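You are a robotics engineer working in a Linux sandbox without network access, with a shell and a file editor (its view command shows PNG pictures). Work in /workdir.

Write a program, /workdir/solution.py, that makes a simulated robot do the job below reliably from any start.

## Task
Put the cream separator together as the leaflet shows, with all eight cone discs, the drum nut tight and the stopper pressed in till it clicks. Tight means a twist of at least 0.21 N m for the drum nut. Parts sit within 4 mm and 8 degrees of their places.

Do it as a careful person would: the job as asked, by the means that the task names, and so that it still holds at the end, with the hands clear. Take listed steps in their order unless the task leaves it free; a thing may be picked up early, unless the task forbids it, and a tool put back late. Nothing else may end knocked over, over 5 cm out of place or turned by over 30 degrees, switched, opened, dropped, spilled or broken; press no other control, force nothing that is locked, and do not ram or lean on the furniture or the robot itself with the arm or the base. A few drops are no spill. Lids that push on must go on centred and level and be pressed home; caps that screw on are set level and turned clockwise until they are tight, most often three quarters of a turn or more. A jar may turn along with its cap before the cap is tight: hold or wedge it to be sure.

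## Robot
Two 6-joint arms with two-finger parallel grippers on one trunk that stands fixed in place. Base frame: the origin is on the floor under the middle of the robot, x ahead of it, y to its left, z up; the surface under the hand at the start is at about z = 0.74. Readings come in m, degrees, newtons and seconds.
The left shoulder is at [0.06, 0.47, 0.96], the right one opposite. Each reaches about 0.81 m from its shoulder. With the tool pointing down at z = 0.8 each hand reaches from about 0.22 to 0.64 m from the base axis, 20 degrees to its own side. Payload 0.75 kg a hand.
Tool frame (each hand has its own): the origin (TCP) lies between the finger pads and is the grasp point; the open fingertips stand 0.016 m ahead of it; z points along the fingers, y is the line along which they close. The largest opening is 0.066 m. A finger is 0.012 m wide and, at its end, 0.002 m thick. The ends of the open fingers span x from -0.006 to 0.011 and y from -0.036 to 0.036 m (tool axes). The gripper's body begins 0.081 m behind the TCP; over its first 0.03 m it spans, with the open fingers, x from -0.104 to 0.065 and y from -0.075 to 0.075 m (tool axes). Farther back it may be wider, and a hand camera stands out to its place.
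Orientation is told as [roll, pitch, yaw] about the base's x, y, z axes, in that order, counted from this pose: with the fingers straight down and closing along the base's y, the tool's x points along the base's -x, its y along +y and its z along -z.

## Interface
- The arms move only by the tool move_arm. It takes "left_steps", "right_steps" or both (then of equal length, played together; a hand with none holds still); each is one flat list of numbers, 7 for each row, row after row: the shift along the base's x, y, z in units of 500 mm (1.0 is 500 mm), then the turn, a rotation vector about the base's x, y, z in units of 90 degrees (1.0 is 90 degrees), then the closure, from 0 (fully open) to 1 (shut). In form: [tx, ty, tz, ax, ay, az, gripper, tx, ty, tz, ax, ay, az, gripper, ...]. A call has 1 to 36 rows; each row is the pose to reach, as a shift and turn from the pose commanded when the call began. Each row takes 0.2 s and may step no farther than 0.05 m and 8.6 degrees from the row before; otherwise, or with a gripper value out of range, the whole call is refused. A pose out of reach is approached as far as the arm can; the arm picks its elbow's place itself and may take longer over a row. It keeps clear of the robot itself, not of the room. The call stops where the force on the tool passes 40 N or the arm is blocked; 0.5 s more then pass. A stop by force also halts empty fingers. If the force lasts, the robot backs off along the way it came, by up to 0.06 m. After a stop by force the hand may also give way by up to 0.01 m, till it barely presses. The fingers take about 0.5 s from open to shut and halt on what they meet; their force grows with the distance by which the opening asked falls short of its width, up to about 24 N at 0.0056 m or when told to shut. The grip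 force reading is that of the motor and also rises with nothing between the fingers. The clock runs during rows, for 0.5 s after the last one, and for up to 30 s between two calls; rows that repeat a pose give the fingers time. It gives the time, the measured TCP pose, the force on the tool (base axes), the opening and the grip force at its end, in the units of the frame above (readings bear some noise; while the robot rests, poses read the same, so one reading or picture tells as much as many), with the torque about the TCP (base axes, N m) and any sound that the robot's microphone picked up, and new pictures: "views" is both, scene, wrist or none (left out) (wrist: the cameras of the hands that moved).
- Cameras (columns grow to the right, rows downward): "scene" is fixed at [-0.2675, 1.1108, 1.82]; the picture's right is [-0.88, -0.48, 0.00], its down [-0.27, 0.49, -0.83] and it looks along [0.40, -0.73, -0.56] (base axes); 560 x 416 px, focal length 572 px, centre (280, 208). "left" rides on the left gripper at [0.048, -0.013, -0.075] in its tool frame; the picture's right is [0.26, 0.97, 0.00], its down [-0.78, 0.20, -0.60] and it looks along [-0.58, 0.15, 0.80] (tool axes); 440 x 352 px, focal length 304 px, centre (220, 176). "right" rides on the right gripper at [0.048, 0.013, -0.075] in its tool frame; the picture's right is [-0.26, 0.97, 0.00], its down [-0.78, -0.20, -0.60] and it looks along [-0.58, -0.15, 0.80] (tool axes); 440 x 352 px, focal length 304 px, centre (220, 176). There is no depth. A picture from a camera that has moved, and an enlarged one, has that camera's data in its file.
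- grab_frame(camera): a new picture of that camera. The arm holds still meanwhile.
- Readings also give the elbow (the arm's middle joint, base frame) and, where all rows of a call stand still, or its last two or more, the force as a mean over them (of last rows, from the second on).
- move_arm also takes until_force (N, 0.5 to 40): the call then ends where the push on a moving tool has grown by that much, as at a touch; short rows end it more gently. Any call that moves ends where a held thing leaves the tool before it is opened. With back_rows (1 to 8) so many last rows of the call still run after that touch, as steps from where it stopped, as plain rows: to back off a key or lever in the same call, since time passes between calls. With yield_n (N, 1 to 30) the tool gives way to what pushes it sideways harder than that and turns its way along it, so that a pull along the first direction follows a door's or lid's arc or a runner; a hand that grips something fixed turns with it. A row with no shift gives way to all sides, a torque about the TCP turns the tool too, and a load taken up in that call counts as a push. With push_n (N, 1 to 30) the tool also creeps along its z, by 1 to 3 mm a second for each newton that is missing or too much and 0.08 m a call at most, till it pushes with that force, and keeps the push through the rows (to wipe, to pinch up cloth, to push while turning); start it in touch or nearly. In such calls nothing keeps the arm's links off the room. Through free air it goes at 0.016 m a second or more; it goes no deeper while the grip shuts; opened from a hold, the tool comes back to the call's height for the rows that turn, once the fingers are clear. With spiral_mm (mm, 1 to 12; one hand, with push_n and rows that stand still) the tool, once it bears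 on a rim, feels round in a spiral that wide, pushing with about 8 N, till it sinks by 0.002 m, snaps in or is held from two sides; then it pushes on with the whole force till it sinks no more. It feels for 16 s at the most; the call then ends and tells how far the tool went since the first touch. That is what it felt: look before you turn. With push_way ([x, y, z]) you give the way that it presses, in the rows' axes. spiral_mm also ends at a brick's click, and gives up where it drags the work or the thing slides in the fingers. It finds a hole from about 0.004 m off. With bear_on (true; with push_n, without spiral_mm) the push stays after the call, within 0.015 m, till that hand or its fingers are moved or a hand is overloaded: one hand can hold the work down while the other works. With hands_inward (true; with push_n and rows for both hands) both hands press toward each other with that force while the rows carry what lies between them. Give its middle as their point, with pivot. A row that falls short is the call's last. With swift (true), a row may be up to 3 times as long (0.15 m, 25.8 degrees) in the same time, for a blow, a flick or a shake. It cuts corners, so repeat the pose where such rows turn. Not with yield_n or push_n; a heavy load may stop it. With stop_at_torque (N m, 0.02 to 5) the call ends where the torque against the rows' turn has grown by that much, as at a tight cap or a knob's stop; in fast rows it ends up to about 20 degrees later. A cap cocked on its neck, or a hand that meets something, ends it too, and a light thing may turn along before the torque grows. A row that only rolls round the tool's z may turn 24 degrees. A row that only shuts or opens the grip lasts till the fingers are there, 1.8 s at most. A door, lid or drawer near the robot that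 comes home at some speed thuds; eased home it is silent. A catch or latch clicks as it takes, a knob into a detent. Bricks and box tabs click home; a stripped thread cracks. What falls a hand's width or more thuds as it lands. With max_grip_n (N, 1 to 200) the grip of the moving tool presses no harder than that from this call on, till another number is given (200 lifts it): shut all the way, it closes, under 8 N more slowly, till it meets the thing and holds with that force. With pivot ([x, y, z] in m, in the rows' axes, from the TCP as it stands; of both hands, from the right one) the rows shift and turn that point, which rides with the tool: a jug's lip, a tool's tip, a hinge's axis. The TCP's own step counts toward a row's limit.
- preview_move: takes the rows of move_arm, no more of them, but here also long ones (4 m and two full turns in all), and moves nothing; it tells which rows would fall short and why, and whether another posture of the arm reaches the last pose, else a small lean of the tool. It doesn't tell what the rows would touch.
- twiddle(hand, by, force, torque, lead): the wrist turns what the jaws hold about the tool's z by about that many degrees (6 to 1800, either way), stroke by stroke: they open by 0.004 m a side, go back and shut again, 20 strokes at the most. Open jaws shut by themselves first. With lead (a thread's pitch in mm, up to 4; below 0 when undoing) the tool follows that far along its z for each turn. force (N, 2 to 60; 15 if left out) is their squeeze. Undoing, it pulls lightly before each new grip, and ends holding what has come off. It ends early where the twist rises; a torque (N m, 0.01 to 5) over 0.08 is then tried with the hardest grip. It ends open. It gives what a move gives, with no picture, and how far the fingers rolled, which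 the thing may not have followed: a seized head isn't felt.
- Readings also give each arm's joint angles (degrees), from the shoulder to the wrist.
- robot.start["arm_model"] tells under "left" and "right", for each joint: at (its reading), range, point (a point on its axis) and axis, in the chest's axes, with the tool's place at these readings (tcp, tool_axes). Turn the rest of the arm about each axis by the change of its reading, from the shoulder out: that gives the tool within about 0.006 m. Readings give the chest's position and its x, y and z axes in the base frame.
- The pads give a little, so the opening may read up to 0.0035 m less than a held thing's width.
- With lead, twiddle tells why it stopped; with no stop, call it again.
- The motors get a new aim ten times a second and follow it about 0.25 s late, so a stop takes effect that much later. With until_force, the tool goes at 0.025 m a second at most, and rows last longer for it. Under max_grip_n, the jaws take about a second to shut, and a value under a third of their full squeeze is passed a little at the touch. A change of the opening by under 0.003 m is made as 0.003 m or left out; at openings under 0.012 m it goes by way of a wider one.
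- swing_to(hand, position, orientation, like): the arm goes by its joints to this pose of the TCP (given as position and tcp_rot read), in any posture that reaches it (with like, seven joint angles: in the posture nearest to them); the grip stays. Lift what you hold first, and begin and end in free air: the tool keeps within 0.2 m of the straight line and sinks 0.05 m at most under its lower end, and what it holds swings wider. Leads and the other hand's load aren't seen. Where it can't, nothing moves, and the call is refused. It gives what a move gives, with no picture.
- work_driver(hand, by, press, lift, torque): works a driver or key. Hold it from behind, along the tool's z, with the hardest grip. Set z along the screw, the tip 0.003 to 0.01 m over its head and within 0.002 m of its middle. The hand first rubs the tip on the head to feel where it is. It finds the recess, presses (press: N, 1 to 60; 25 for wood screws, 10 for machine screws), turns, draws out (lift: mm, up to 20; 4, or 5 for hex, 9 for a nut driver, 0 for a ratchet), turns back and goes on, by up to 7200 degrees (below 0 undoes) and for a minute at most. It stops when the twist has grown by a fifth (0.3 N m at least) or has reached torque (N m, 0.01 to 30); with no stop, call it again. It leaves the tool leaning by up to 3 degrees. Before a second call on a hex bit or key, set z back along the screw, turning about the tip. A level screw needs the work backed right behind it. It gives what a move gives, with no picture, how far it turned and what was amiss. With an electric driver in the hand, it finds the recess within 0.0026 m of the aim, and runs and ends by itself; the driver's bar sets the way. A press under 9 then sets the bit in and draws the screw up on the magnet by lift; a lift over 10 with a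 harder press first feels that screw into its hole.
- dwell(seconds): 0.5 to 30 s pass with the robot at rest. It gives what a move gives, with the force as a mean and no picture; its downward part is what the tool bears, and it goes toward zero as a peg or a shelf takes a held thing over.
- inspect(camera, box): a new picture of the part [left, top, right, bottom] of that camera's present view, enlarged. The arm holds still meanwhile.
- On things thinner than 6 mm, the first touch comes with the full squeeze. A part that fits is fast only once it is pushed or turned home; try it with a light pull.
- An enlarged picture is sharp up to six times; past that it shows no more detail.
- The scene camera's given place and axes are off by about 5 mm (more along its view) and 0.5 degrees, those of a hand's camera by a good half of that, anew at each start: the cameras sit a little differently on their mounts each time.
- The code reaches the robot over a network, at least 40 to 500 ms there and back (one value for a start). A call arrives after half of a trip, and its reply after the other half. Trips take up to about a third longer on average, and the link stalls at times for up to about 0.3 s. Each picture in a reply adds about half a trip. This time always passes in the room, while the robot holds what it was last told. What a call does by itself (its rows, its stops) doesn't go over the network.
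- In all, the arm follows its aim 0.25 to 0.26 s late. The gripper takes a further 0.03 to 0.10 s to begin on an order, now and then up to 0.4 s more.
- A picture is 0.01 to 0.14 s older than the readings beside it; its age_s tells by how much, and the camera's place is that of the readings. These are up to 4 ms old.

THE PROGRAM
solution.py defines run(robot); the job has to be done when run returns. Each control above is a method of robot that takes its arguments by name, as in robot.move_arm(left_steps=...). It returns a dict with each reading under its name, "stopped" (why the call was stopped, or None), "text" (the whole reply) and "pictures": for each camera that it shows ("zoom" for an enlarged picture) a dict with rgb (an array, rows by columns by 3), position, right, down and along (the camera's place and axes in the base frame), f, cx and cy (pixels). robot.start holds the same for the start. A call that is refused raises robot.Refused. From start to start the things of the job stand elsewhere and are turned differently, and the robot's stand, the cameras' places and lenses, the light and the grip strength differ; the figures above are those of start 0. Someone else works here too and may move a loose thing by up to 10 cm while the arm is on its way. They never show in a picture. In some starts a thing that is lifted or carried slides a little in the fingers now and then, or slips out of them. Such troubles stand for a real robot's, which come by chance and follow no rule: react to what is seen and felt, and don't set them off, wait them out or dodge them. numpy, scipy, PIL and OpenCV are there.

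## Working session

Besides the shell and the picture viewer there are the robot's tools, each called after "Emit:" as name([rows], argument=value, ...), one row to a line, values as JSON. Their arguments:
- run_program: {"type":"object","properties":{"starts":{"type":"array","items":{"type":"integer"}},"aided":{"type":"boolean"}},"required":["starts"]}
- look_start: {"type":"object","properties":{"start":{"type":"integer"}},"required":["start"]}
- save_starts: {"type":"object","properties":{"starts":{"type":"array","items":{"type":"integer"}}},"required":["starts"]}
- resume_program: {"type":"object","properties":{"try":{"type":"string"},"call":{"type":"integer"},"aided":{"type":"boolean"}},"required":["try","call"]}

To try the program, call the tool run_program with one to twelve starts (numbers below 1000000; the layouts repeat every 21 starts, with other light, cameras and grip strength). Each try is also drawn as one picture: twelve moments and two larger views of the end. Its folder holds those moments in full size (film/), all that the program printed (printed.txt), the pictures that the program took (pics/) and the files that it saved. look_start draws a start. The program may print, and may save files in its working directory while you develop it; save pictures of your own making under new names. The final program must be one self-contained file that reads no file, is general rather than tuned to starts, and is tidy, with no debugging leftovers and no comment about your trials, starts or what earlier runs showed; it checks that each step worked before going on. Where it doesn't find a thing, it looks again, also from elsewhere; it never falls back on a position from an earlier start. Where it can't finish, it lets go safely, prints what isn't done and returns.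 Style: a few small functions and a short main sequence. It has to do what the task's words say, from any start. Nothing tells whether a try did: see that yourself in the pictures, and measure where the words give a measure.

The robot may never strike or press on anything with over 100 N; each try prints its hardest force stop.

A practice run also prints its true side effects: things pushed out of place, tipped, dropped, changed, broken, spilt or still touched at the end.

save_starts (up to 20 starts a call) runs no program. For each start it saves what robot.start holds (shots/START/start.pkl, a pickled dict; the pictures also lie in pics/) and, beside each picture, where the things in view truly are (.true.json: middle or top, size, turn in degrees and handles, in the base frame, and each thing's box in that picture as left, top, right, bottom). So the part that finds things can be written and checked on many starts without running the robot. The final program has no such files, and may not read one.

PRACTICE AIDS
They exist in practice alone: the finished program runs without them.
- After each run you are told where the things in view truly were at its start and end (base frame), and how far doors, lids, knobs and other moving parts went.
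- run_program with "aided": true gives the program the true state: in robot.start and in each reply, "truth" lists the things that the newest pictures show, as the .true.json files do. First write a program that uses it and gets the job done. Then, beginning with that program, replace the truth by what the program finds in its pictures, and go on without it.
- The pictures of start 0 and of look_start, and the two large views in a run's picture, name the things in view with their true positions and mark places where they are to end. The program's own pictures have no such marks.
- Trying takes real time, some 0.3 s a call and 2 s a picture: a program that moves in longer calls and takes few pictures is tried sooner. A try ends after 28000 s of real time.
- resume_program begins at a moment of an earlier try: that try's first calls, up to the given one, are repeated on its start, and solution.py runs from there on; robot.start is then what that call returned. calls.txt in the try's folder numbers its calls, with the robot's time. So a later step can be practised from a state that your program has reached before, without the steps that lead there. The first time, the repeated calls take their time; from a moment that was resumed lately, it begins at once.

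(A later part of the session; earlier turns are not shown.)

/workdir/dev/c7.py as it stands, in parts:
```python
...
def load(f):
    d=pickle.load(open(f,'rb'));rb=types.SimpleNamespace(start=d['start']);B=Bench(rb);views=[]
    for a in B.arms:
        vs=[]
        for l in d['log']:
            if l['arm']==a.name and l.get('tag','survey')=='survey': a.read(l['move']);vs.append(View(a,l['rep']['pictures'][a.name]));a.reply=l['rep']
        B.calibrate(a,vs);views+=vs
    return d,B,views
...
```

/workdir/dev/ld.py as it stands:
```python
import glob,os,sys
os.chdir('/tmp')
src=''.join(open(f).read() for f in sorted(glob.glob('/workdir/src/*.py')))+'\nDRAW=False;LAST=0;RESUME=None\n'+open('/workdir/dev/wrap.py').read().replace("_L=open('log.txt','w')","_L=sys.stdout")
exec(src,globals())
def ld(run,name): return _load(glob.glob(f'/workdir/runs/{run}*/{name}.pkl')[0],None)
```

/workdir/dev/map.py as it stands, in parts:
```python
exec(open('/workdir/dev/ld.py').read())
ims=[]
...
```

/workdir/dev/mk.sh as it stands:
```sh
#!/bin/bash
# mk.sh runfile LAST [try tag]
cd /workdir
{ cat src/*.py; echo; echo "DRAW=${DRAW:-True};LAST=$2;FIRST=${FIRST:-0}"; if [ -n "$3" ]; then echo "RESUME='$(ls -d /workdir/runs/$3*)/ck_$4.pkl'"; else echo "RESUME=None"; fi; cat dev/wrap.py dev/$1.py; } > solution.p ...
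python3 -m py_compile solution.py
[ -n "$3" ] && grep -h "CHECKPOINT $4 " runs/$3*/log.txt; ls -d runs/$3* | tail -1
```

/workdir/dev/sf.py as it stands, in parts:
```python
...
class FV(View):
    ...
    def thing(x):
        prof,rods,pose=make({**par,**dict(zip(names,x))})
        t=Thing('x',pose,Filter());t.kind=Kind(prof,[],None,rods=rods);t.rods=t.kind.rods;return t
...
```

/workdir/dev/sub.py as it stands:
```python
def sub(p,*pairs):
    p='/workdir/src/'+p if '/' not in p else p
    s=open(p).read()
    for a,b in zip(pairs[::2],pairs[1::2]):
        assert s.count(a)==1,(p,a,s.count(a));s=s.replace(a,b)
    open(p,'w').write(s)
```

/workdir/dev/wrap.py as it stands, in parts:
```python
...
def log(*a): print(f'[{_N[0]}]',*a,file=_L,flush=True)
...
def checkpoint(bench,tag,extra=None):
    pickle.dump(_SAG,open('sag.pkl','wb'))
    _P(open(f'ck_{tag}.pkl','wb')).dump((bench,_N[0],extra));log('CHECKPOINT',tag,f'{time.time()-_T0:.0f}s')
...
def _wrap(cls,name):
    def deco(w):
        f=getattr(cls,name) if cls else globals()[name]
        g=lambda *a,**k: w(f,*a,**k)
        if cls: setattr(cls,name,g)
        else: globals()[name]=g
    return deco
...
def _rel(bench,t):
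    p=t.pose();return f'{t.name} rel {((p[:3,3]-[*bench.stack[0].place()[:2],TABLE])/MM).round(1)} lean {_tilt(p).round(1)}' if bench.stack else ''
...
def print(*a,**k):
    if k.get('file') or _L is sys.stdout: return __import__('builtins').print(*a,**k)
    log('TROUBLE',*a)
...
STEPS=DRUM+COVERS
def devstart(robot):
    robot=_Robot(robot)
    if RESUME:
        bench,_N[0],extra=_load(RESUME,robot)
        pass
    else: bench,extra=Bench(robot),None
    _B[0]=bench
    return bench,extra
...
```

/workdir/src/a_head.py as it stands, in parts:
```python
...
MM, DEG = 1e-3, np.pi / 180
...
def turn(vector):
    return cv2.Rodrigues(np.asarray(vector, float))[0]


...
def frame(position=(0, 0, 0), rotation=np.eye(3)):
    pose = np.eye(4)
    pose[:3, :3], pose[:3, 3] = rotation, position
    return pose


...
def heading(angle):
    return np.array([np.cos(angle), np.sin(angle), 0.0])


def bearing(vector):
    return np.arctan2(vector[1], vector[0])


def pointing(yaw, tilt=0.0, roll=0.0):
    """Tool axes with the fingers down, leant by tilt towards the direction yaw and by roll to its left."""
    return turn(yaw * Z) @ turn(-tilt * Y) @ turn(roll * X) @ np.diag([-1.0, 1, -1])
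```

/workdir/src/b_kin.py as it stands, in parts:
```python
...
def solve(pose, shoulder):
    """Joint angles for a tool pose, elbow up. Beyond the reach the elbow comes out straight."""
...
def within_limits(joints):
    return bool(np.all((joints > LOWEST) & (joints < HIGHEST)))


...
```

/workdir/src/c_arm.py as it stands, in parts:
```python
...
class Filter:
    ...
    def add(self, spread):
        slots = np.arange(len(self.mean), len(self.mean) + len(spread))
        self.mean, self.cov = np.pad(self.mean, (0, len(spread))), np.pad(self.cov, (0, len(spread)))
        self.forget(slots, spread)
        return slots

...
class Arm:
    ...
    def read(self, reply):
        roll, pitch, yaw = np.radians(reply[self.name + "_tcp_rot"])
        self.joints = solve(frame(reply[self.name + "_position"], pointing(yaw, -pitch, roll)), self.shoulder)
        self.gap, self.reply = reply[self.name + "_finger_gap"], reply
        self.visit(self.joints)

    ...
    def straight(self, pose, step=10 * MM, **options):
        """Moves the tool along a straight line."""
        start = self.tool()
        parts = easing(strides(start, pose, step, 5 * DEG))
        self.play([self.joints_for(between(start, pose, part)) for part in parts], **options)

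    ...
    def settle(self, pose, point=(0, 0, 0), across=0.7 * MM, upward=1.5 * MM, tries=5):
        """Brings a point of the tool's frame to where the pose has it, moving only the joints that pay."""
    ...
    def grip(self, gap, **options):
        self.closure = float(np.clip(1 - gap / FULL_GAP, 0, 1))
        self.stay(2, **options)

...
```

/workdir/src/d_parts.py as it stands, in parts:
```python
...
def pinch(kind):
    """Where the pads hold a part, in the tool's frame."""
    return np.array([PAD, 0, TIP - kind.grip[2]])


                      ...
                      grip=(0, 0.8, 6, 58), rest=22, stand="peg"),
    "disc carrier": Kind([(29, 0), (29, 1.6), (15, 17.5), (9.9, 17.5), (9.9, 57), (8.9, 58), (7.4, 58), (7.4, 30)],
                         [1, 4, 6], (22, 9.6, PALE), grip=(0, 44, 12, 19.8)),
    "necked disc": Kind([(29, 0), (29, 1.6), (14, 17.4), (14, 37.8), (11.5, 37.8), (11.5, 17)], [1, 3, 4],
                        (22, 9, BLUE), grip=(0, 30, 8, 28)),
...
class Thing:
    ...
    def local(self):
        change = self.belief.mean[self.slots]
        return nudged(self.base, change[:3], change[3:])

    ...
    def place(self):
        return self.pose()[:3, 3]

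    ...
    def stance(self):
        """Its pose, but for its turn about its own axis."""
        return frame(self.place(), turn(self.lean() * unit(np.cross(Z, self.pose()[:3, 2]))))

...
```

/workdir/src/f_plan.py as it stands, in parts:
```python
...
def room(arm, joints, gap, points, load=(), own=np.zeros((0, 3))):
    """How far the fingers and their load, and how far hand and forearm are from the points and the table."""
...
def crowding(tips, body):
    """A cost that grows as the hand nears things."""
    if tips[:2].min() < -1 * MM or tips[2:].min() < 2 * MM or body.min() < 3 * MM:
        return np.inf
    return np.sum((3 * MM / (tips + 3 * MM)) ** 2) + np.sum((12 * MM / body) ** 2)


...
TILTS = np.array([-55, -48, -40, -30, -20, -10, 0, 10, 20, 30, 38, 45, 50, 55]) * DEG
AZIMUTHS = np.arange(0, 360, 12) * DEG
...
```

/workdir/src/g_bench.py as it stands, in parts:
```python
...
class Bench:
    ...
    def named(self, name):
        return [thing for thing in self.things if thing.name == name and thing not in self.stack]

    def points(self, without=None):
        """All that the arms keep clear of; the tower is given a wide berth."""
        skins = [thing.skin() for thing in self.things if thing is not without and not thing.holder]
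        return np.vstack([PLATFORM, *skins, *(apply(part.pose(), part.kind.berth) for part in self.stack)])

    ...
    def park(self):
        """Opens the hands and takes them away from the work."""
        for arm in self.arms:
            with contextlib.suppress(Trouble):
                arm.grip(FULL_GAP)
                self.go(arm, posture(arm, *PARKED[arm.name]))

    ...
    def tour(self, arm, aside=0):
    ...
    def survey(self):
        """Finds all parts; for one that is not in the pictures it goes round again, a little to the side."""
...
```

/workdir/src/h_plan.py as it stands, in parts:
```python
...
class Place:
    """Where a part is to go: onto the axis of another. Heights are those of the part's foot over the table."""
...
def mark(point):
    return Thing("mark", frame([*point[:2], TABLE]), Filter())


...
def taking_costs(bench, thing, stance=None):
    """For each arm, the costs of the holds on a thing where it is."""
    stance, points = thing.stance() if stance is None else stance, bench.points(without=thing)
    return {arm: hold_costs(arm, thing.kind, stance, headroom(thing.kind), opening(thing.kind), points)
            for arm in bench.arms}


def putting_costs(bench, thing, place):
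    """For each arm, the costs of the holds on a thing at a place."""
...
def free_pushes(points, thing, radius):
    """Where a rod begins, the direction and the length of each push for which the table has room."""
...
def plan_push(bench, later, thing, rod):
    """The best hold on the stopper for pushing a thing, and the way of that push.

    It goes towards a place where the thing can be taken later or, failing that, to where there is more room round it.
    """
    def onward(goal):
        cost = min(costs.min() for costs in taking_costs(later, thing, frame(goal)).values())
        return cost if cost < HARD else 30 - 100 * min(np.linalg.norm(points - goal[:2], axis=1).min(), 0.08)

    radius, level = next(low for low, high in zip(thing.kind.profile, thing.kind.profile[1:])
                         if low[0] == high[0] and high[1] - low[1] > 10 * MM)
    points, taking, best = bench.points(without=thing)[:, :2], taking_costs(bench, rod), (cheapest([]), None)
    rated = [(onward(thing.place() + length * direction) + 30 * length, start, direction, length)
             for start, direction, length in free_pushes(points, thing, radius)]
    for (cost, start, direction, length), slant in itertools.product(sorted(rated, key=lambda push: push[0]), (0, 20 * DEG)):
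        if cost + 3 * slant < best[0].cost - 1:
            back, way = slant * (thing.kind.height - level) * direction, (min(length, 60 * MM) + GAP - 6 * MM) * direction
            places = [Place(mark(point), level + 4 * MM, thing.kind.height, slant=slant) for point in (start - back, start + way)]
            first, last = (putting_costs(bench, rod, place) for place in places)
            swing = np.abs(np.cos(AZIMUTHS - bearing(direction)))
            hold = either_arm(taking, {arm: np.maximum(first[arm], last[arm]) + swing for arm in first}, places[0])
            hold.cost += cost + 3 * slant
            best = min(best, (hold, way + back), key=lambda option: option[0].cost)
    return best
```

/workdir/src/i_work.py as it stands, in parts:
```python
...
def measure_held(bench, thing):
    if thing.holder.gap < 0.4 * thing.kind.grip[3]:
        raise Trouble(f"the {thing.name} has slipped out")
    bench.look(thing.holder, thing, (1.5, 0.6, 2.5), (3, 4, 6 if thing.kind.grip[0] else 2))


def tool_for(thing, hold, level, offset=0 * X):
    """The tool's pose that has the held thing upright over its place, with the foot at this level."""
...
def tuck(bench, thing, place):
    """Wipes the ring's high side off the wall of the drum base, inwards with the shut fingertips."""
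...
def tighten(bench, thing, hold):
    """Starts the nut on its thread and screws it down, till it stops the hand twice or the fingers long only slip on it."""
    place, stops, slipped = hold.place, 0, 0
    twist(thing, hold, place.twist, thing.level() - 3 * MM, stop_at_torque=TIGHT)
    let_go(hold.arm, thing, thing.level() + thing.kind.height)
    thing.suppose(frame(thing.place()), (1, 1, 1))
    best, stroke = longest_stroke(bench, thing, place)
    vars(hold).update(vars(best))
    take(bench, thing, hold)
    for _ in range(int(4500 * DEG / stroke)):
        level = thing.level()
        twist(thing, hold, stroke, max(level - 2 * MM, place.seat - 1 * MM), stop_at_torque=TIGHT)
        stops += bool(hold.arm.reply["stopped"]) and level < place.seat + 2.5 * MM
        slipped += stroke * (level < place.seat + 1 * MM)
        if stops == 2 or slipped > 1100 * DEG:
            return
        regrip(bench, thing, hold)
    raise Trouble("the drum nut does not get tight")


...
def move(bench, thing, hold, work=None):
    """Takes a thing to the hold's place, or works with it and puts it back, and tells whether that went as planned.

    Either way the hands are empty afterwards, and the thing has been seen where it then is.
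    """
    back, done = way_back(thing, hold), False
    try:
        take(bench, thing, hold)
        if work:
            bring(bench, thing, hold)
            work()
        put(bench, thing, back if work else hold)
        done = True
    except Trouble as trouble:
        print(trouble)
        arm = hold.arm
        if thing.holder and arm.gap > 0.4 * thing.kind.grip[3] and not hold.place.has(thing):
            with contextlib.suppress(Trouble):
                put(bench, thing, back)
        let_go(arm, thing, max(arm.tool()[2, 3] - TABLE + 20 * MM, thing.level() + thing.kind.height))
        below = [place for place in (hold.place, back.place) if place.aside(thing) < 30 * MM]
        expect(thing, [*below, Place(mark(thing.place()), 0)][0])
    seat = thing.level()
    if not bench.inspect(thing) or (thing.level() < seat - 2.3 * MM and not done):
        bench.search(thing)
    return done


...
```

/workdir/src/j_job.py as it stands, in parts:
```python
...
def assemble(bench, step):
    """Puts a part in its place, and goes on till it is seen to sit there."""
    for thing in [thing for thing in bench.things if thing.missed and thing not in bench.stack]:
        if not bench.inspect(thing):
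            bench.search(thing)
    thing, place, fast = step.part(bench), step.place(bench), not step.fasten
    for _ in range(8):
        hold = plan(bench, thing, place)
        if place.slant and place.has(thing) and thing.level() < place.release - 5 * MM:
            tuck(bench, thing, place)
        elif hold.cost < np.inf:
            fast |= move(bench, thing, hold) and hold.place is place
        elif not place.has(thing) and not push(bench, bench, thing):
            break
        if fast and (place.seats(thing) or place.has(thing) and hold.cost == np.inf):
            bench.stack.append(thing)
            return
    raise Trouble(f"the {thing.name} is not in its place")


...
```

View /tmp/map.png

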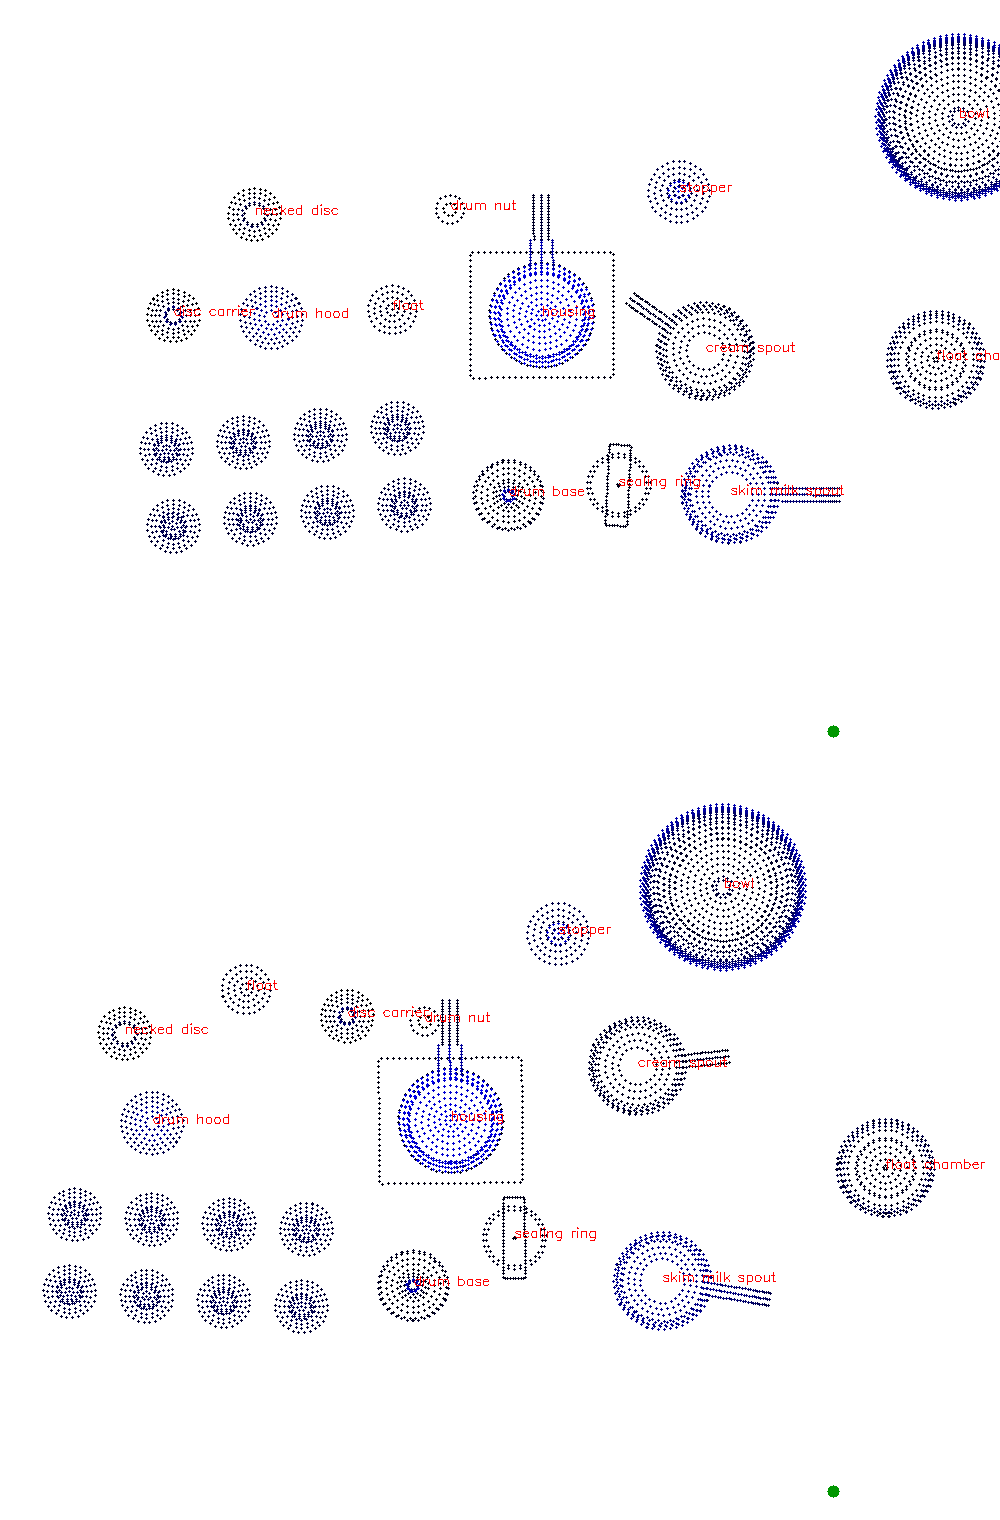

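```bash
cd /workdir; cat > dev/pp.py <<'EOF'
exec(open('/workdir/dev/ld.py').read())
for tr in sys.argv[1:]:
    b=ld(tr,'ck_0')[0];t=b.named('drum nut')[0];rod=b.named('stopper')[0]
    pts=b.points(without=t)[:,:2]
    tk=taking_costs(b,rod)
    print(tr,'taking',{a.name:[ (int(TILTS[i]/DEG),round(float(c[i].min()),1)) for i in range(len(TILTS)) if c[i].min()<np.inf] for a,c in tk.items()})
    seen=set()
    for start,d,l in free_pushes(pts,t,15.6*MM):
        goal=t.place()+l*d
        print('  dir',round(bearing(d)/DEG),'len',round(l/MM),'onward',{a.name:round(float(c.min()),1) for a,c in taking_costs(b,t,frame(goal)).items()})
        if round(bearing(d)/DEG) in seen: continue
        seen.add(round(bearing(d)/DEG))
        for slant in (0,20*DEG,35*DEG):
            pc=putting_costs(b,rod,Place(mark(start-slant*.0114*d),4*MM,.0114,slant=slant))
            print('      slant',round(slant/DEG),{a.name:[ (int(TILTS[i]/DEG),round(float(c[i].min()),1)) for i in range(len(TILTS)) if c[i].min()<np.inf] for a,c in pc.items()})
EOF
python3 dev/pp.py 023_start3 028_start31
```

```text
023_start3 taking {'right': [(-55, 0.8), (-48, 0.6), (-40, 0.5), (-29, 0.4), (-20, 0.3), (20, 1.2), (29, 1.3), (38, 1.4), (45, 1.5), (50, 1.6), (55, 1.8)], 'left': []}
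  dir 0 len 25 onward {'right': inf, 'left': inf}
      slant 0 {'right': [(38, 14.9), (45, 4.6), (50, 8.6)], 'left': [(-55, 1.6), (55, 2.2)]}
      slant 20 {'right': [(10, 4.4), (20, 3.9), (29, 3.9), (38, 4.1), (45, 5.0), (50, 5.8)], 'left': [(20, 1.8), (29, 1.7), (38, 2.1), (45, 2.7)]}
      slant 35 {'right': [(10, 1.4), (20, 2.6), (29, 2.9), (38, 4.1)], 'left': [(0, 0.5), (10, 0.7), (20, 2.1), (29, 3.0)]}
  dir 24 len 25 onward {'right': inf, 'left': inf}
      slant 0 {'right': [(-29, 9.0)], 'left': [(-55, 2.5)]}
      slant 20 {'right': [(10, 3.5), (29, 11.0)], 'left': [(29, 1.8), (38, 2.1), (45, 2.7)]}
      slant 35 {'right': [(0, 2.0), (10, 2.2), (20, 3.7), (29, 4.0)], 'left': [(10, 0.6), (20, 2.0), (29, 3.8)]}
  dir 48 len 25 onward {'right': inf, 'left': inf}
      slant 0 {'right': [], 'left': []}
      slant 20 {'right': [], 'left': [(29, 2.0), (38, 2.2), (45, 4.4)]}
      slant 35 {'right': [], 'left': [(10, 0.7), (20, 2.1), (29, 3.0)]}
  dir 48 len 50 onward {'right': inf, 'left': inf}
  dir 72 len 25 onward {'right': inf, 'left': inf}
      slant 0 {'right': [], 'left': []}
      slant 20 {'right': [(10, 3.7)], 'left': [(38, 3.2), (45, 3.3)]}
      slant 35 {'right': [], 'left': [(10, 2.8), (20, 2.1), (29, 4.7)]}
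  dir 72 len 50 onward {'right': inf, 'left': inf}
  dir 72 len 80 onward {'right': inf, 'left': inf}
  dir 72 len 120 onward {'right': inf, 'left': inf}
  dir 96 len 25 onward {'right': inf, 'left': inf}
      slant 0 {'right': [(50, 13.4)], 'left': []}
      slant 20 {'right': [], 'left': []}
      slant 35 {'right': [], 'left': [(20, 2.6), (29, 3.4)]}
  dir 96 len 50 onward {'right': inf, 'left': inf}
  dir 96 len 80 onward {'right': inf, 'left': 4.9}
  dir 96 len 120 onward {'right': inf, 'left': 14.1}
  dir 120 len 25 onward {'right': inf, 'left': inf}
      slant 0 {'right': [], 'left': []}
      slant 20 {'right': [], 'left': []}
      slant 35 {'right': [(-10, 14.7)], 'left': []}
  dir 120 len 50 onward {'right': inf, 'left': 6.7}
  dir 120 len 80 onward {'right': inf, 'left': 1.8}
  dir 120 len 120 onward {'right': inf, 'left': inf}
  dir 144 len 25 onward {'right': inf, 'left': inf}
      slant 0 {'right': [], 'left': []}
      slant 20 {'right': [], 'left': []}
      slant 35 {'right': [], 'left': []}
  dir 144 len 50 onward {'right': inf, 'left': inf}
  dir 144 len 80 onward {'right': inf, 'left': 1.5}
  dir 168 len 25 onward {'right': inf, 'left': inf}
      slant 0 {'right': [(55, 14.6)], 'left': []}
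      slant 20 {'right': [], 'left': []}
      slant 35 {'right': [], 'left': [(20, 2.8)]}
  dir 168 len 50 onward {'right': inf, 'left': inf}
  dir 168 len 80 onward {'right': inf, 'left': 1.6}
  dir -168 len 25 onward {'right': inf, 'left': inf}
      slant 0 {'right': [(55, 15.2)], 'left': []}
      slant 20 {'right': [], 'left': [(38, 3.5)]}
      slant 35 {'right': [], 'left': [(20, 2.3), (29, 3.3)]}
  dir -144 len 25 onward {'right': inf, 'left': inf}
      slant 0 {'right': [(50, 11.4), (55, 7.3)], 'left': []}
      slant 20 {'right': [(29, 17.7)], 'left': [(38, 2.5), (45, 2.8)]}
      slant 35 {'right': [], 'left': [(10, 0.8), (20, 2.1)]}
  dir -120 len 25 onward {'right': inf, 'left': inf}
      slant 0 {'right': [(55, 10.0)], 'left': []}
      slant 20 {'right': [(29, 9.0)], 'left': [(29, 1.8), (38, 2.2), (45, 3.0)]}
      slant 35 {'right': [], 'left': [(10, 0.7), (20, 2.2), (29, 2.8)]}
  dir -120 len 50 onward {'right': inf, 'left': inf}
  dir -96 len 25 onward {'right': inf, 'left': inf}
      slant 0 {'right': [(-55, 6.8), (55, 5.5)], 'left': [(-55, 2.1), (55, 2.4)]}
      slant 20 {'right': [], 'left': [(29, 1.8), (38, 2.1), (45, 2.6)]}
      slant 35 {'right': [(20, 6.8), (29, 7.0)], 'left': [(0, 0.6), (10, 0.7), (20, 2.0), (29, 3.3)]}
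  dir -96 len 50 onward {'right': inf, 'left': inf}
  dir -72 len 25 onward {'right': inf, 'left': inf}
      slant 0 {'right': [(45, 9.3), (55, 6.0)], 'left': [(-55, 1.4), (50, 2.9), (55, 2.1)]}
      slant 20 {'right': [(20, 5.1)], 'left': [(20, 1.6), (29, 1.7), (38, 2.2), (45, 2.6)]}
      slant 35 {'right': [(0, 3.8), (10, 3.7), (20, 5.2), (29, 5.6)], 'left': [(0, 0.5), (10, 0.7), (20, 2.0)]}
  dir -72 len 50 onward {'right': inf, 'left': inf}
  dir -72 len 80 onward {'right': inf, 'left': inf}
  dir -48 len 25 onward {'right': inf, 'left': inf}
      slant 0 {'right': [(-48, 14.8), (50, 8.2)], 'left': [(-55, 1.3), (-48, 1.5), (50, 2.0), (55, 2.1)]}
      slant 20 {'right': [(20, 3.7), (29, 8.1)], 'left': [(20, 1.5), (29, 1.7), (38, 2.2), (45, 2.8)]}
      slant 35 {'right': [(0, 3.6), (10, 3.0), (20, 5.4), (29, 6.3)], 'left': [(0, 0.5), (10, 0.7), (20, 2.0)]}
  dir -48 len 50 onward {'right': inf, 'left': inf}
  dir -24 len 25 onward {'right': inf, 'left': inf}
      slant 0 {'right': [(-48, 10.9), (-40, 5.9), (45, 9.0), (50, 7.8)], 'left': [(-55, 1.6), (-48, 2.1), (50, 2.0), (55, 2.2)]}
      slant 20 {'right': [(20, 3.3)], 'left': [(20, 1.5), (29, 1.7), (38, 2.1), (45, 3.0)]}
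      slant 35 {'right': [(0, 2.6), (10, 5.1), (20, 3.1), (29, 9.6)], 'left': [(0, 0.5), (10, 0.7), (20, 2.1)]}
028_start31 taking {'right': [(-55, 1.3), (-48, 0.8), (-40, 0.7), (-29, 1.7), (38, 1.4), (45, 1.6), (50, 1.8), (55, 2.0)], 'left': []}
  dir 0 len 25 onward {'right': inf, 'left': inf}
      slant 0 {'right': [], 'left': [(-55, 1.3), (-48, 1.2), (45, 2.4), (50, 2.3), (55, 2.4)]}
      slant 20 {'right': [], 'left': [(10, 0.7), (20, 1.6), (29, 1.7), (38, 1.9), (45, 2.7), (50, 3.6)]}
      slant 35 {'right': [(20, 2.4), (29, 2.7), (38, 4.5)], 'left': [(-10, 0.4), (0, 0.4), (10, 0.6), (20, 1.9), (29, 2.3)]}
  dir 0 len 50 onward {'right': inf, 'left': inf}
  dir 0 len 80 onward {'right': inf, 'left': inf}
```

```bash
cd /workdir; cat > dev/pp.py <<'EOF'
exec(open('/workdir/dev/ld.py').read())
def fmt(c): return [(int(round(TILTS[i]/DEG)),round(float(c[i].min()),1)) for i in range(len(TILTS)) if c[i].min()<12]
for tr in sys.argv[1:]:
    b=ld(tr,'ck_0')[0];t=b.named('drum nut')[0];rod=b.named('stopper')[0]
    b.things=[x for x in b.things if x.name not in('disc carrier','float','necked disc')]
    pts=b.points(without=t)[:,:2]
    print(tr)
    sl=(0,12*DEG,25*DEG,35*DEG)
    first={s:putting_costs(b,rod,Place(mark(t.place()),4*MM,.0114,slant=s))[b.right] for s in sl}
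    for s in sl: print('  slant',round(s/DEG),fmt(first[s]))
    for d in map(heading,AZIMUTHS[::2]):
      for l in (.03,.05,.08):
        goal=t.place()+l*d
        if min(np.linalg.norm(pts-(t.place()+p*l*d)[:2],axis=1).min() for p in (.25,.5,.75,1))<.0186: continue
        on={a.name:round(float(c.min()),1) for a,c in taking_costs(b,t,frame(goal)).items()}
        if min(on.values())>9: continue
        print('  dir',round(bearing(d)/DEG),'len',round(l/MM),'onward',on)
        for s in sl:
            pc=putting_costs(b,rod,Place(mark(goal),4*MM,.0114,slant=s))[b.right]
            print('      slant',round(s/DEG),'end',fmt(pc),'both',fmt(np.maximum(pc,first[s])))
EOF
python3 dev/pp.py 023_start3 028_start31; python3 - <<'EOF'
import pickle
s=pickle.load(open('/workdir/runs/037_start0/tour.pkl','rb'))[0]
print([ (j['range']) for j in s['arm_model']['right']['joints']] if 'joints' in s['arm_model']['right'] else s['arm_model']['right'])
EOF
```

```text
023_start3
  slant 0 []
  slant 12 [(38, 10.4)]
  slant 25 []
  slant 35 []
  dir 96 len 80 onward {'right': inf, 'left': 4.4}
      slant 0 end [] both []
      slant 12 end [(38, 3.1), (45, 2.9), (50, 3.7)] both []
      slant 25 end [(20, 3.1), (30, 4.0), (38, 2.8)] both []
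      slant 35 end [(10, 3.0), (20, 2.4), (30, 2.8)] both []
  dir 120 len 50 onward {'right': inf, 'left': 4.6}
      slant 0 end [(-55, 8.8), (-48, 4.6), (45, 3.7), (50, 4.3), (55, 4.4)] both []
      slant 12 end [(30, 4.3), (38, 5.6), (50, 4.4), (55, 4.7)] both []
      slant 25 end [(10, 4.2), (20, 10.1), (30, 2.7), (38, 3.0), (45, 3.9)] both []
      slant 35 end [(0, 3.3), (10, 1.6), (20, 2.5), (30, 2.8)] both []
  dir 120 len 80 onward {'right': inf, 'left': 1.7}
      slant 0 end [(-55, 2.4), (-48, 1.5), (45, 2.7), (50, 2.3), (55, 2.7)] both []
      slant 12 end [(30, 2.3), (38, 2.3), (45, 2.3), (50, 2.5)] both []
      slant 25 end [(10, 1.9), (20, 2.1), (30, 2.2), (38, 2.7)] both []
      slant 35 end [(0, 2.7), (10, 1.0), (20, 2.3), (30, 3.6)] both []
  dir 144 len 80 onward {'right': 11.5, 'left': 1.1}
      slant 0 end [(-55, 1.6), (-48, 2.1), (-40, 1.9), (38, 2.4), (45, 2.8), (50, 2.9), (55, 2.5)] both []
      slant 12 end [(-55, 1.8), (20, 2.1), (30, 2.4), (38, 2.0), (45, 2.1), (50, 2.3), (55, 2.6)] both [(38, 10.4)]
      slant 25 end [(0, 1.2), (10, 1.1), (20, 1.8), (30, 2.0), (38, 2.3)] both []
      slant 35 end [(-10, 1.2), (0, 0.8), (10, 0.8), (20, 2.0), (30, 2.7)] both []
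  dir 168 len 80 onward {'right': inf, 'left': 1.4}
      slant 0 end [(-55, 1.6), (-48, 1.4), (-40, 1.6), (-30, 1.2), (30, 2.3), (38, 2.3), (45, 2.8), (50, 2.4), (55, 2.4)] both []
      slant 12 end [(-55, 3.2), (-48, 1.9), (10, 1.2), (20, 1.9), (30, 2.1), (38, 1.9), (45, 2.1), (50, 2.2), (55, 2.5)] both [(38, 10.4)]
      slant 25 end [(-10, 2.2), (0, 0.8), (10, 0.7), (20, 1.8), (30, 2.0), (38, 2.2), (45, 2.8), (50, 4.6)] both []
      slant 35 end [(-20, 0.9), (-10, 0.6), (0, 0.7), (10, 0.8), (20, 2.0), (30, 2.8)] both []
028_start31
  slant 0 [(-48, 6.3), (38, 4.6), (50, 8.9)]
  slant 12 [(20, 4.2)]
  slant 25 [(10, 2.4), (20, 3.0)]
  slant 35 [(0, 1.4), (10, 1.4), (20, 2.5), (30, 3.0)]
  dir 48 len 30 onward {'right': inf, 'left': 3.5}
      slant 0 end [] both []
      slant 12 end [] both []
      slant 25 end [(30, 3.8), (38, 3.9), (45, 5.1)] both []
      slant 35 end [(10, 3.0), (20, 2.8), (30, 3.2)] both [(10, 3.0), (20, 2.8), (30, 3.2)]
  dir 48 len 50 onward {'right': inf, 'left': 1.9}
      slant 0 end [] both []
      slant 12 end [] both []
      slant 25 end [] both []
      slant 35 end [] both []
  dir 48 len 80 onward {'right': inf, 'left': 1.7}
      slant 0 end [] both []
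      slant 12 end [] both []
      slant 25 end [] both []
      slant 35 end [] both []
  dir 72 len 30 onward {'right': inf, 'left': 3.2}
      slant 0 end [] both []
      slant 12 end [] both []
      slant 25 end [] both []
      slant 35 end [] both []
  dir 72 len 50 onward {'right': inf, 'left': 1.5}
      slant 0 end [] both []
      slant 12 end [] both []
      slant 25 end [] both []
      slant 35 end [] both []
  dir 72 len 80 onward {'right': inf, 'left': 0.8}
      slant 0 end [] both []
      slant 12 end [] both []
      slant 25 end [] both []
      slant 35 end [] both []
  dir 96 len 30 onward {'right': inf, 'left': 2.4}
      slant 0 end [] both []
      slant 12 end [] both []
      slant 25 end [] both []
      slant 35 end [] both []
  dir 96 len 50 onward {'right': inf, 'left': 1.5}
      slant 0 end [] both []
      slant 12 end [] both []
      slant 25 end [] both []
      slant 35 end [] both []
  dir 96 len 80 onward {'right': inf, 'left': 0.8}
      slant 0 end [] both []
      slant 12 end [] both []
      slant 25 end [] both []
      slant 35 end [] both []
{'at': [51.5, 14.25, 0.0, 71.42, 0.02, 95.5, 51.2], 'range': [[-175.0, 175.0], [-104.0, 70.0], [0.0, 0.0], [2.0, 178.0], [-175.0, 175.0], [-105.0, 126.0], [-175.0, 175.0]], 'point': [[0.06, -0.47, -0.0481], [0.06, -0.47, 0.0], [0.06, -0.47, 0.0], [0.1419, -0.367, 0.2761], [0.2661, -0.2109, 0.2912], [0.3281, -0.1329, 0.2987], [0.3268, -0.1346, 0.194]], 'axis': [[0.0, 0.0, 1.0], [-0.7826, 0.6225, 0.0], [0.0, 0.0, 0.0], [-0.7826, 0.6225, 0.0], [0.6207, 0.7804, 0.0755], [-0.7826, 0.6225, 0.0003], [-0.0129, -0.0158, -0.9998]], 'slides': [False, False, False, False, False, False, False], 'tcp': [0.3256, -0.1361, 0.099], 'tool_axes': [[-0.9999, -0.0043, 0.0122], [-0.0045, 0.9999, -0.0157],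 [-0.0121, -0.0158, -0.9998]]}
```

```bash
cd /workdir; cat > dev/marg.py <<'EOF'
exec(open('/workdir/dev/ld.py').read())
name=sys.argv[1]
for tr in sys.argv[2:]:
    b=ld(tr,'ck_0')[0];t=b.named(name)[0];k=t.kind
    b.things=[x for x in b.things if x is t or x.name not in('disc carrier','float','necked disc','drum hood','cone disc','drum nut')]
    pts=b.points(without=t);pts=pts[np.linalg.norm(pts-t.place(),axis=1)<.5]
    for arm in b.arms:
        res=[]
        for tilt in np.arange(-60,61,3)*DEG:
          for az in np.arange(0,360,4)*DEG:
           for roll in (0,-10*DEG,10*DEG):
            pose=t.stance()@frame((0,0,k.grip[1]),turn(az*Z)@turn(roll*X)@pointing(0,tilt))@frame(-pinch(k))
            j=solve(pose,arm.shoulder)
            if j[2]<30*DEG or not within_limits(j+[0,0,10*DEG,0,0,0]): continue
            tips,body=room(arm,j-arm.belief.mean[arm.zero],k.grip[3]+10*MM,pts)
            res.append((min(tips[:2].min()+3*MM,tips[2:].min(),body.min()),round(j[2]/DEG),round(tilt/DEG),round(az/DEG),round(roll/DEG),(tips/MM).round(),(body/MM).round()))
        for lim in (30,35,41):
            r=[x for x in res if x[1]>=lim]
            if r: x=max(r,key=lambda x:x[0]);print(tr,arm.name,'elbow>=',lim,round(x[0]/MM,1),*x[1:])
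EOF
python3 dev/marg.py 'drum nut' 023_start3 028_start31 037_start2 029_start33 029_start36; grep -h "out of reach" runs/0[23]*/log.txt | head -5
```

```text
023_start3 right elbow>= 30 -24.6 44 42 40 -10 [29. 31. 24. 27. 24. 12.] [  0.  -7.  27. -25.  -7.]
023_start3 right elbow>= 35 -24.6 44 42 40 -10 [29. 31. 24. 27. 24. 12.] [  0.  -7.  27. -25.  -7.]
023_start3 right elbow>= 41 -24.6 44 42 40 -10 [29. 31. 24. 27. 24. 12.] [  0.  -7.  27. -25.  -7.]
028_start31 right elbow>= 30 -9.2 58 51 68 0 [ 8.  6. -5. -6. -9. 29.] [-9.  4.  4. -1. 30.]
028_start31 right elbow>= 35 -9.2 58 51 68 0 [ 8.  6. -5. -6. -9. 29.] [-9.  4.  4. -1. 30.]
028_start31 right elbow>= 41 -9.2 58 51 68 0 [ 8.  6. -5. -6. -9. 29.] [-9.  4.  4. -1. 30.]
028_start31 left elbow>= 30 3.7 54 54 296 0 [19.  6. 20.  4. 37.  5.] [ 4.  4. 25. 22. 79.]
028_start31 left elbow>= 35 3.7 54 54 296 0 [19.  6. 20.  4. 37.  5.] [ 4.  4. 25. 22. 79.]
028_start31 left elbow>= 41 3.7 54 54 296 0 [19.  6. 20.  4. 37.  5.] [ 4.  4. 25. 22. 79.]
037_start2 right elbow>= 30 3.9 43 39 340 0 [35.  7. 28.  4. 28. 16.] [15. 14. 32.  5.  5.]
037_start2 right elbow>= 35 3.9 43 39 340 0 [35.  7. 28.  4. 28. 16.] [15. 14. 32.  5.  5.]
037_start2 right elbow>= 41 3.9 43 39 340 0 [35.  7. 28.  4. 28. 16.] [15. 14. 32.  5.  5.]
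029_start33 right elbow>= 30 1.0 41 36 20 10 [46. 34. 40. 10. 24. 15.] [13.  1. 53.  1.  8.]
029_start33 right elbow>= 35 1.0 41 36 20 10 [46. 34. 40. 10. 24. 15.] [13.  1. 53.  1.  8.]
029_start33 right elbow>= 41 1.0 41 36 20 10 [46. 34. 40. 10. 24. 15.] [13.  1. 53.  1.  8.]
029_start36 right elbow>= 30 1.8 34 12 308 10 [29.  8. 29.  3. 41.  2.] [ 4.  4. 17.  7. 50.]
029_start36 right elbow>= 35 1.1 35 15 28 0 [ 6. 21.  3. 18. 14. 19.] [ 3.  1. 48. 11. 55.]
029_start36 right elbow>= 41 0.7 43 18 28 0 [ 6. 20.  2. 16.  9. 17.] [ 1.  1. 46.  9. 54.]
[639] TEXT right hand out of reach, approached as far as the arm can: row 11 (row 11: the arm is stretched; short by 0.005 m and 0.0 degrees) | right joints allow a turn about the tool's z of: [160.0, -180.0]
[97] TEXT right hand out of reach, approached as far as the arm can: row 1 (row 1: the arm can't take that pose from this posture; short by 0.0 m and 3.0 degrees)
[117] TEXT right hand out of reach, approached as far as the arm can: row 1 (row 1: joint 2 at its end (1 is at the shoulder); short by 0.026 m and 2.0 degrees) | stops so far: 1, the hardest at 40 N | stopped in row 2 (right hand): the force on the tool passed its limit at 40 N (the readings are from after the stop); the commanded pose is now the measured one
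```

```bash
cd /workdir; cat > /tmp/e.py <<'EOF'
exec(open('dev/sub.py').read())
sub('f_plan.py','''    if tips[:2].min() < -1 * MM or tips[2:].min() < 2 * MM or body.min() < 3 * MM:
        return np.inf
    return np.sum((3 * MM / (tips + 3 * MM)) ** 2) + np.sum((12 * MM / body) ** 2)
''','''    if tips.min() < -1 * MM or body.min() < 0:
        return np.inf
    return np.sum((3 * MM / (tips + 3 * MM)) ** 2) + np.sum((14 * MM / (body + 2 * MM)) ** 2)
''')
sub('h_plan.py','(0, 20 * DEG)):','(0, 12 * DEG, 24 * DEG)):')
EOF
python3 /tmp/e.py; (NOROUTE=1 timeout 560 python3 dev/dry.py 023_start3 029_start36 > /tmp/d1.txt 2>&1 &) ; NOROUTE=1 timeout 560 python3 dev/dry.py 028_start31 029_start33 037_start2 > /tmp/d2.txt 2>&1; sleep 45; cat /tmp/d1.txt /tmp/d2.txt
```

```text
== 023_start3 housing [0.522, -0.147, 0.74]
   push drum nut [0.64, -0.04] [38.  0.] cost 33.8 tilt 20 az 36 0 26s
   push drum nut [0.67, -0.04] [-34.  59.] cost 20.0 tilt 55 az 72 48 6s
   push drum nut [0.64, 0.01] [-47.  34.] cost 8.9 tilt 55 az 72 36 15s
   --
   disc carrier [0.52, 0.26] left cost 5.0 tilt 20 az 276 300 to mark [0.34, -0.11]
   necked disc [0.63, 0.17] left cost 5.2 tilt 30 az 288 324 to mark [0.34, -0.11]
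   drum hood [0.52, 0.15] left cost 4.2 tilt 20 az 336 288 to mark [0.34, -0.11]
   drum nut [0.6, 0.04] left cost 6.2 tilt 38 az 300 324 to mark [0.34, -0.11]
   float [0.53, 0.02] left cost 5.6 tilt 20 az 312 288 to mark [0.34, -0.11]
   --
   157s
== 029_start36 housing [0.524, -0.303, 0.74]
== 028_start31 housing [0.471, -0.045, 0.74]
   NO PUSH drum nut
   --
   drum nut [0.58, -0.02] left cost 44.7 tilt 55 az 300 0 to drum base [0.47, -0.05]
   --
   43s
== 029_start33 housing [0.524, -0.208, 0.74]
   push drum nut [0.69, -0.15] [-34.  59.] cost 11.4 tilt 38 az 324 24 5s
   push drum nut [0.66, -0.1] [-34.  59.] cost 8.5 tilt 38 az 324 36 6s
   float [0.72, -0.28] right cost 7.3 tilt 38 az 348 60 to mark [0.5, -0.75]
   --
   disc carrier [0.62, 0.08] left cost 5.4 tilt 30 az 324 288 to mark [0.34, -0.15]
   drum hood [0.53, 0.25] left cost 4.3 tilt 20 az 324 264 to mark [0.28, -0.13]
   drum nut [0.63, -0.05] right cost 5.2 tilt 50 az 12 12 to drum base [0.52, -0.21]
   --
   91s
== 037_start2 housing [0.476, -0.053, 0.74]
   push drum nut [0.64, -0.15] [-6. 58.] cost 7.1 tilt -30 az 228 228 6s
   --
   drum nut [0.63, -0.1] right cost 4.5 tilt 30 az 48 84 to drum base [0.48, -0.05]
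   --
   41s
```

```bash
cd /workdir; ls dev; cat dev/r9.py dev/nut.sh dev/seg.sh; cat /tmp/d1.txt | tail -12
```

```text
a1.py
a2.py
a3.py
a4.py
a5.py
a6.py
a7.py
a8.py
a9.py
b1.py
b2.py
c1.py
c2.py
c3.py
c4.py
c5.py
c6.py
c7.py
c8.py
cams0.pkl
cup.py
cup2.py
d1.py
d2.py
d3.py
d4.py
dry.py
dv.py
dw.py
e1.py
e2.py
e3.py
e4.py
e5.py
e6.py
explib.py
feas.py
geo.py
ld.py
lf.py
lg.sh
m.png
m2.png
m3.png
map.py
maps.py
marg.py
mk.sh
mont.py
nut.sh
off.py
poses1.pkl
pp.py
r1.py
r2.py
r3.py
r4.py
r5.py
r6.py
r7.py
r8.py
r9.py
refit.py
seg.sh
sf.py
shape.py
shape2.py
sub.py
sv.py
t1.py
th1.npy
top.py
wrap.py
def run(robot):
    bench,first=devstart(robot)
    try:
        bench.survey();checkpoint(bench,0,0)
        bowl=bench.named('bowl')[0];bench.inspect(bowl);t=bench.named('stopper')[0]
        place=Place(bowl,13*MM,89*MM,31*MM,17*MM,fasten=press)
        h=plan(bench,t,place);take(bench,t,h);put(bench,t,h);log('PUT')
        for i in range(2): bench.inspect(t)
    except Trouble as e: log('GAVE UP',e)
    bench.park()
#!/bin/bash
# nut.sh try : compact nut log
awk '/STEP 13/,/STEP 14/' runs/$1*/log.txt | grep -E "look|twist az|grip 0.0|TROUBLE|STOPPED|MOVE|truth" | sed -e 's/drum nut //' -e 's/  */ /g' -e 's/\[ /[/g' -e 's/ \]/]/g' -e 's/; the commanded.*//' | cut -c1-${2:-150}
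#!/bin/bash
# seg.sh try from to [width] [exclude]
awk -F'[][]' -v a=$2 -v b=$3 '$2>=a && $2<=b' /workdir/runs/$1/log.txt | grep -vE "TEXT|${5:-zzzz}" | sed -e 's/  */ /g' -e 's/\[ /[/g' -e 's/ \]/]/g' -e 's/; the commanded.*//' | cut -c1-${4:-160}
   push drum nut [0.64, -0.04] [38.  0.] cost 33.8 tilt 20 az 36 0 26s
   push drum nut [0.67, -0.04] [-34.  59.] cost 20.0 tilt 55 az 72 48 6s
   push drum nut [0.64, 0.01] [-47.  34.] cost 8.9 tilt 55 az 72 36 15s
   --
   disc carrier [0.52, 0.26] left cost 5.0 tilt 20 az 276 300 to mark [0.34, -0.11]
   necked disc [0.63, 0.17] left cost 5.2 tilt 30 az 288 324 to mark [0.34, -0.11]
   drum hood [0.52, 0.15] left cost 4.2 tilt 20 az 336 288 to mark [0.34, -0.11]
   drum nut [0.6, 0.04] left cost 6.2 tilt 38 az 300 324 to mark [0.34, -0.11]
   float [0.53, 0.02] left cost 5.6 tilt 20 az 312 288 to mark [0.34, -0.11]
   --
   157s
== 029_start36 housing [0.524, -0.303, 0.74]
```

```bash
cd /workdir; cat > /tmp/e.py <<'EOF'
exec(open('dev/sub.py').read())
sub('j_job.py','''            tuck(bench, thing, place)
''','''            with contextlib.suppress(Trouble):
                tuck(bench, thing, place)
''')
EOF
cat > dev/r10.py <<'EOF'
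def nest(bench, thing, hold):
    arm, place, uphill = hold.arm, hold.place, heading(hold.putting)
    off=3*MM*hold.side*heading(hold.putting+np.pi/2)
    for shift, level in ((3, place.entry + 3 * MM), (2, place.release), (1, place.release)):
        measure_held(bench, thing)
        pose = tool_for(thing, hold, level, shift * MM * uphill+off*(shift==1))
        if shift > 1:
            arm.straight(pose, step=3 * MM)
        arm.settle(pose, thing.local()[:3, 3], 0.5 * MM, 1 * MM)
@_wrap(None,'tuck')
def _(f,b,t,p):
    log(' TUCK',_rel(b,t));f(b,t,p);log(' TUCKED',_rel(b,t))
def run(robot):
    bench,first=devstart(robot)
    try:
        bench.survey()
        for i in (0,1,12,13):
            checkpoint(bench,i,i);log('STEP',i,STEPS[i].name)
            assemble(bench,STEPS[i])
        log('STEP',14,'ALL DONE')
    except Trouble as e: log('GAVE UP',e)
    bench.park()
EOF
dev/mk.sh r10 20
```

```text
runs/037_start8
```

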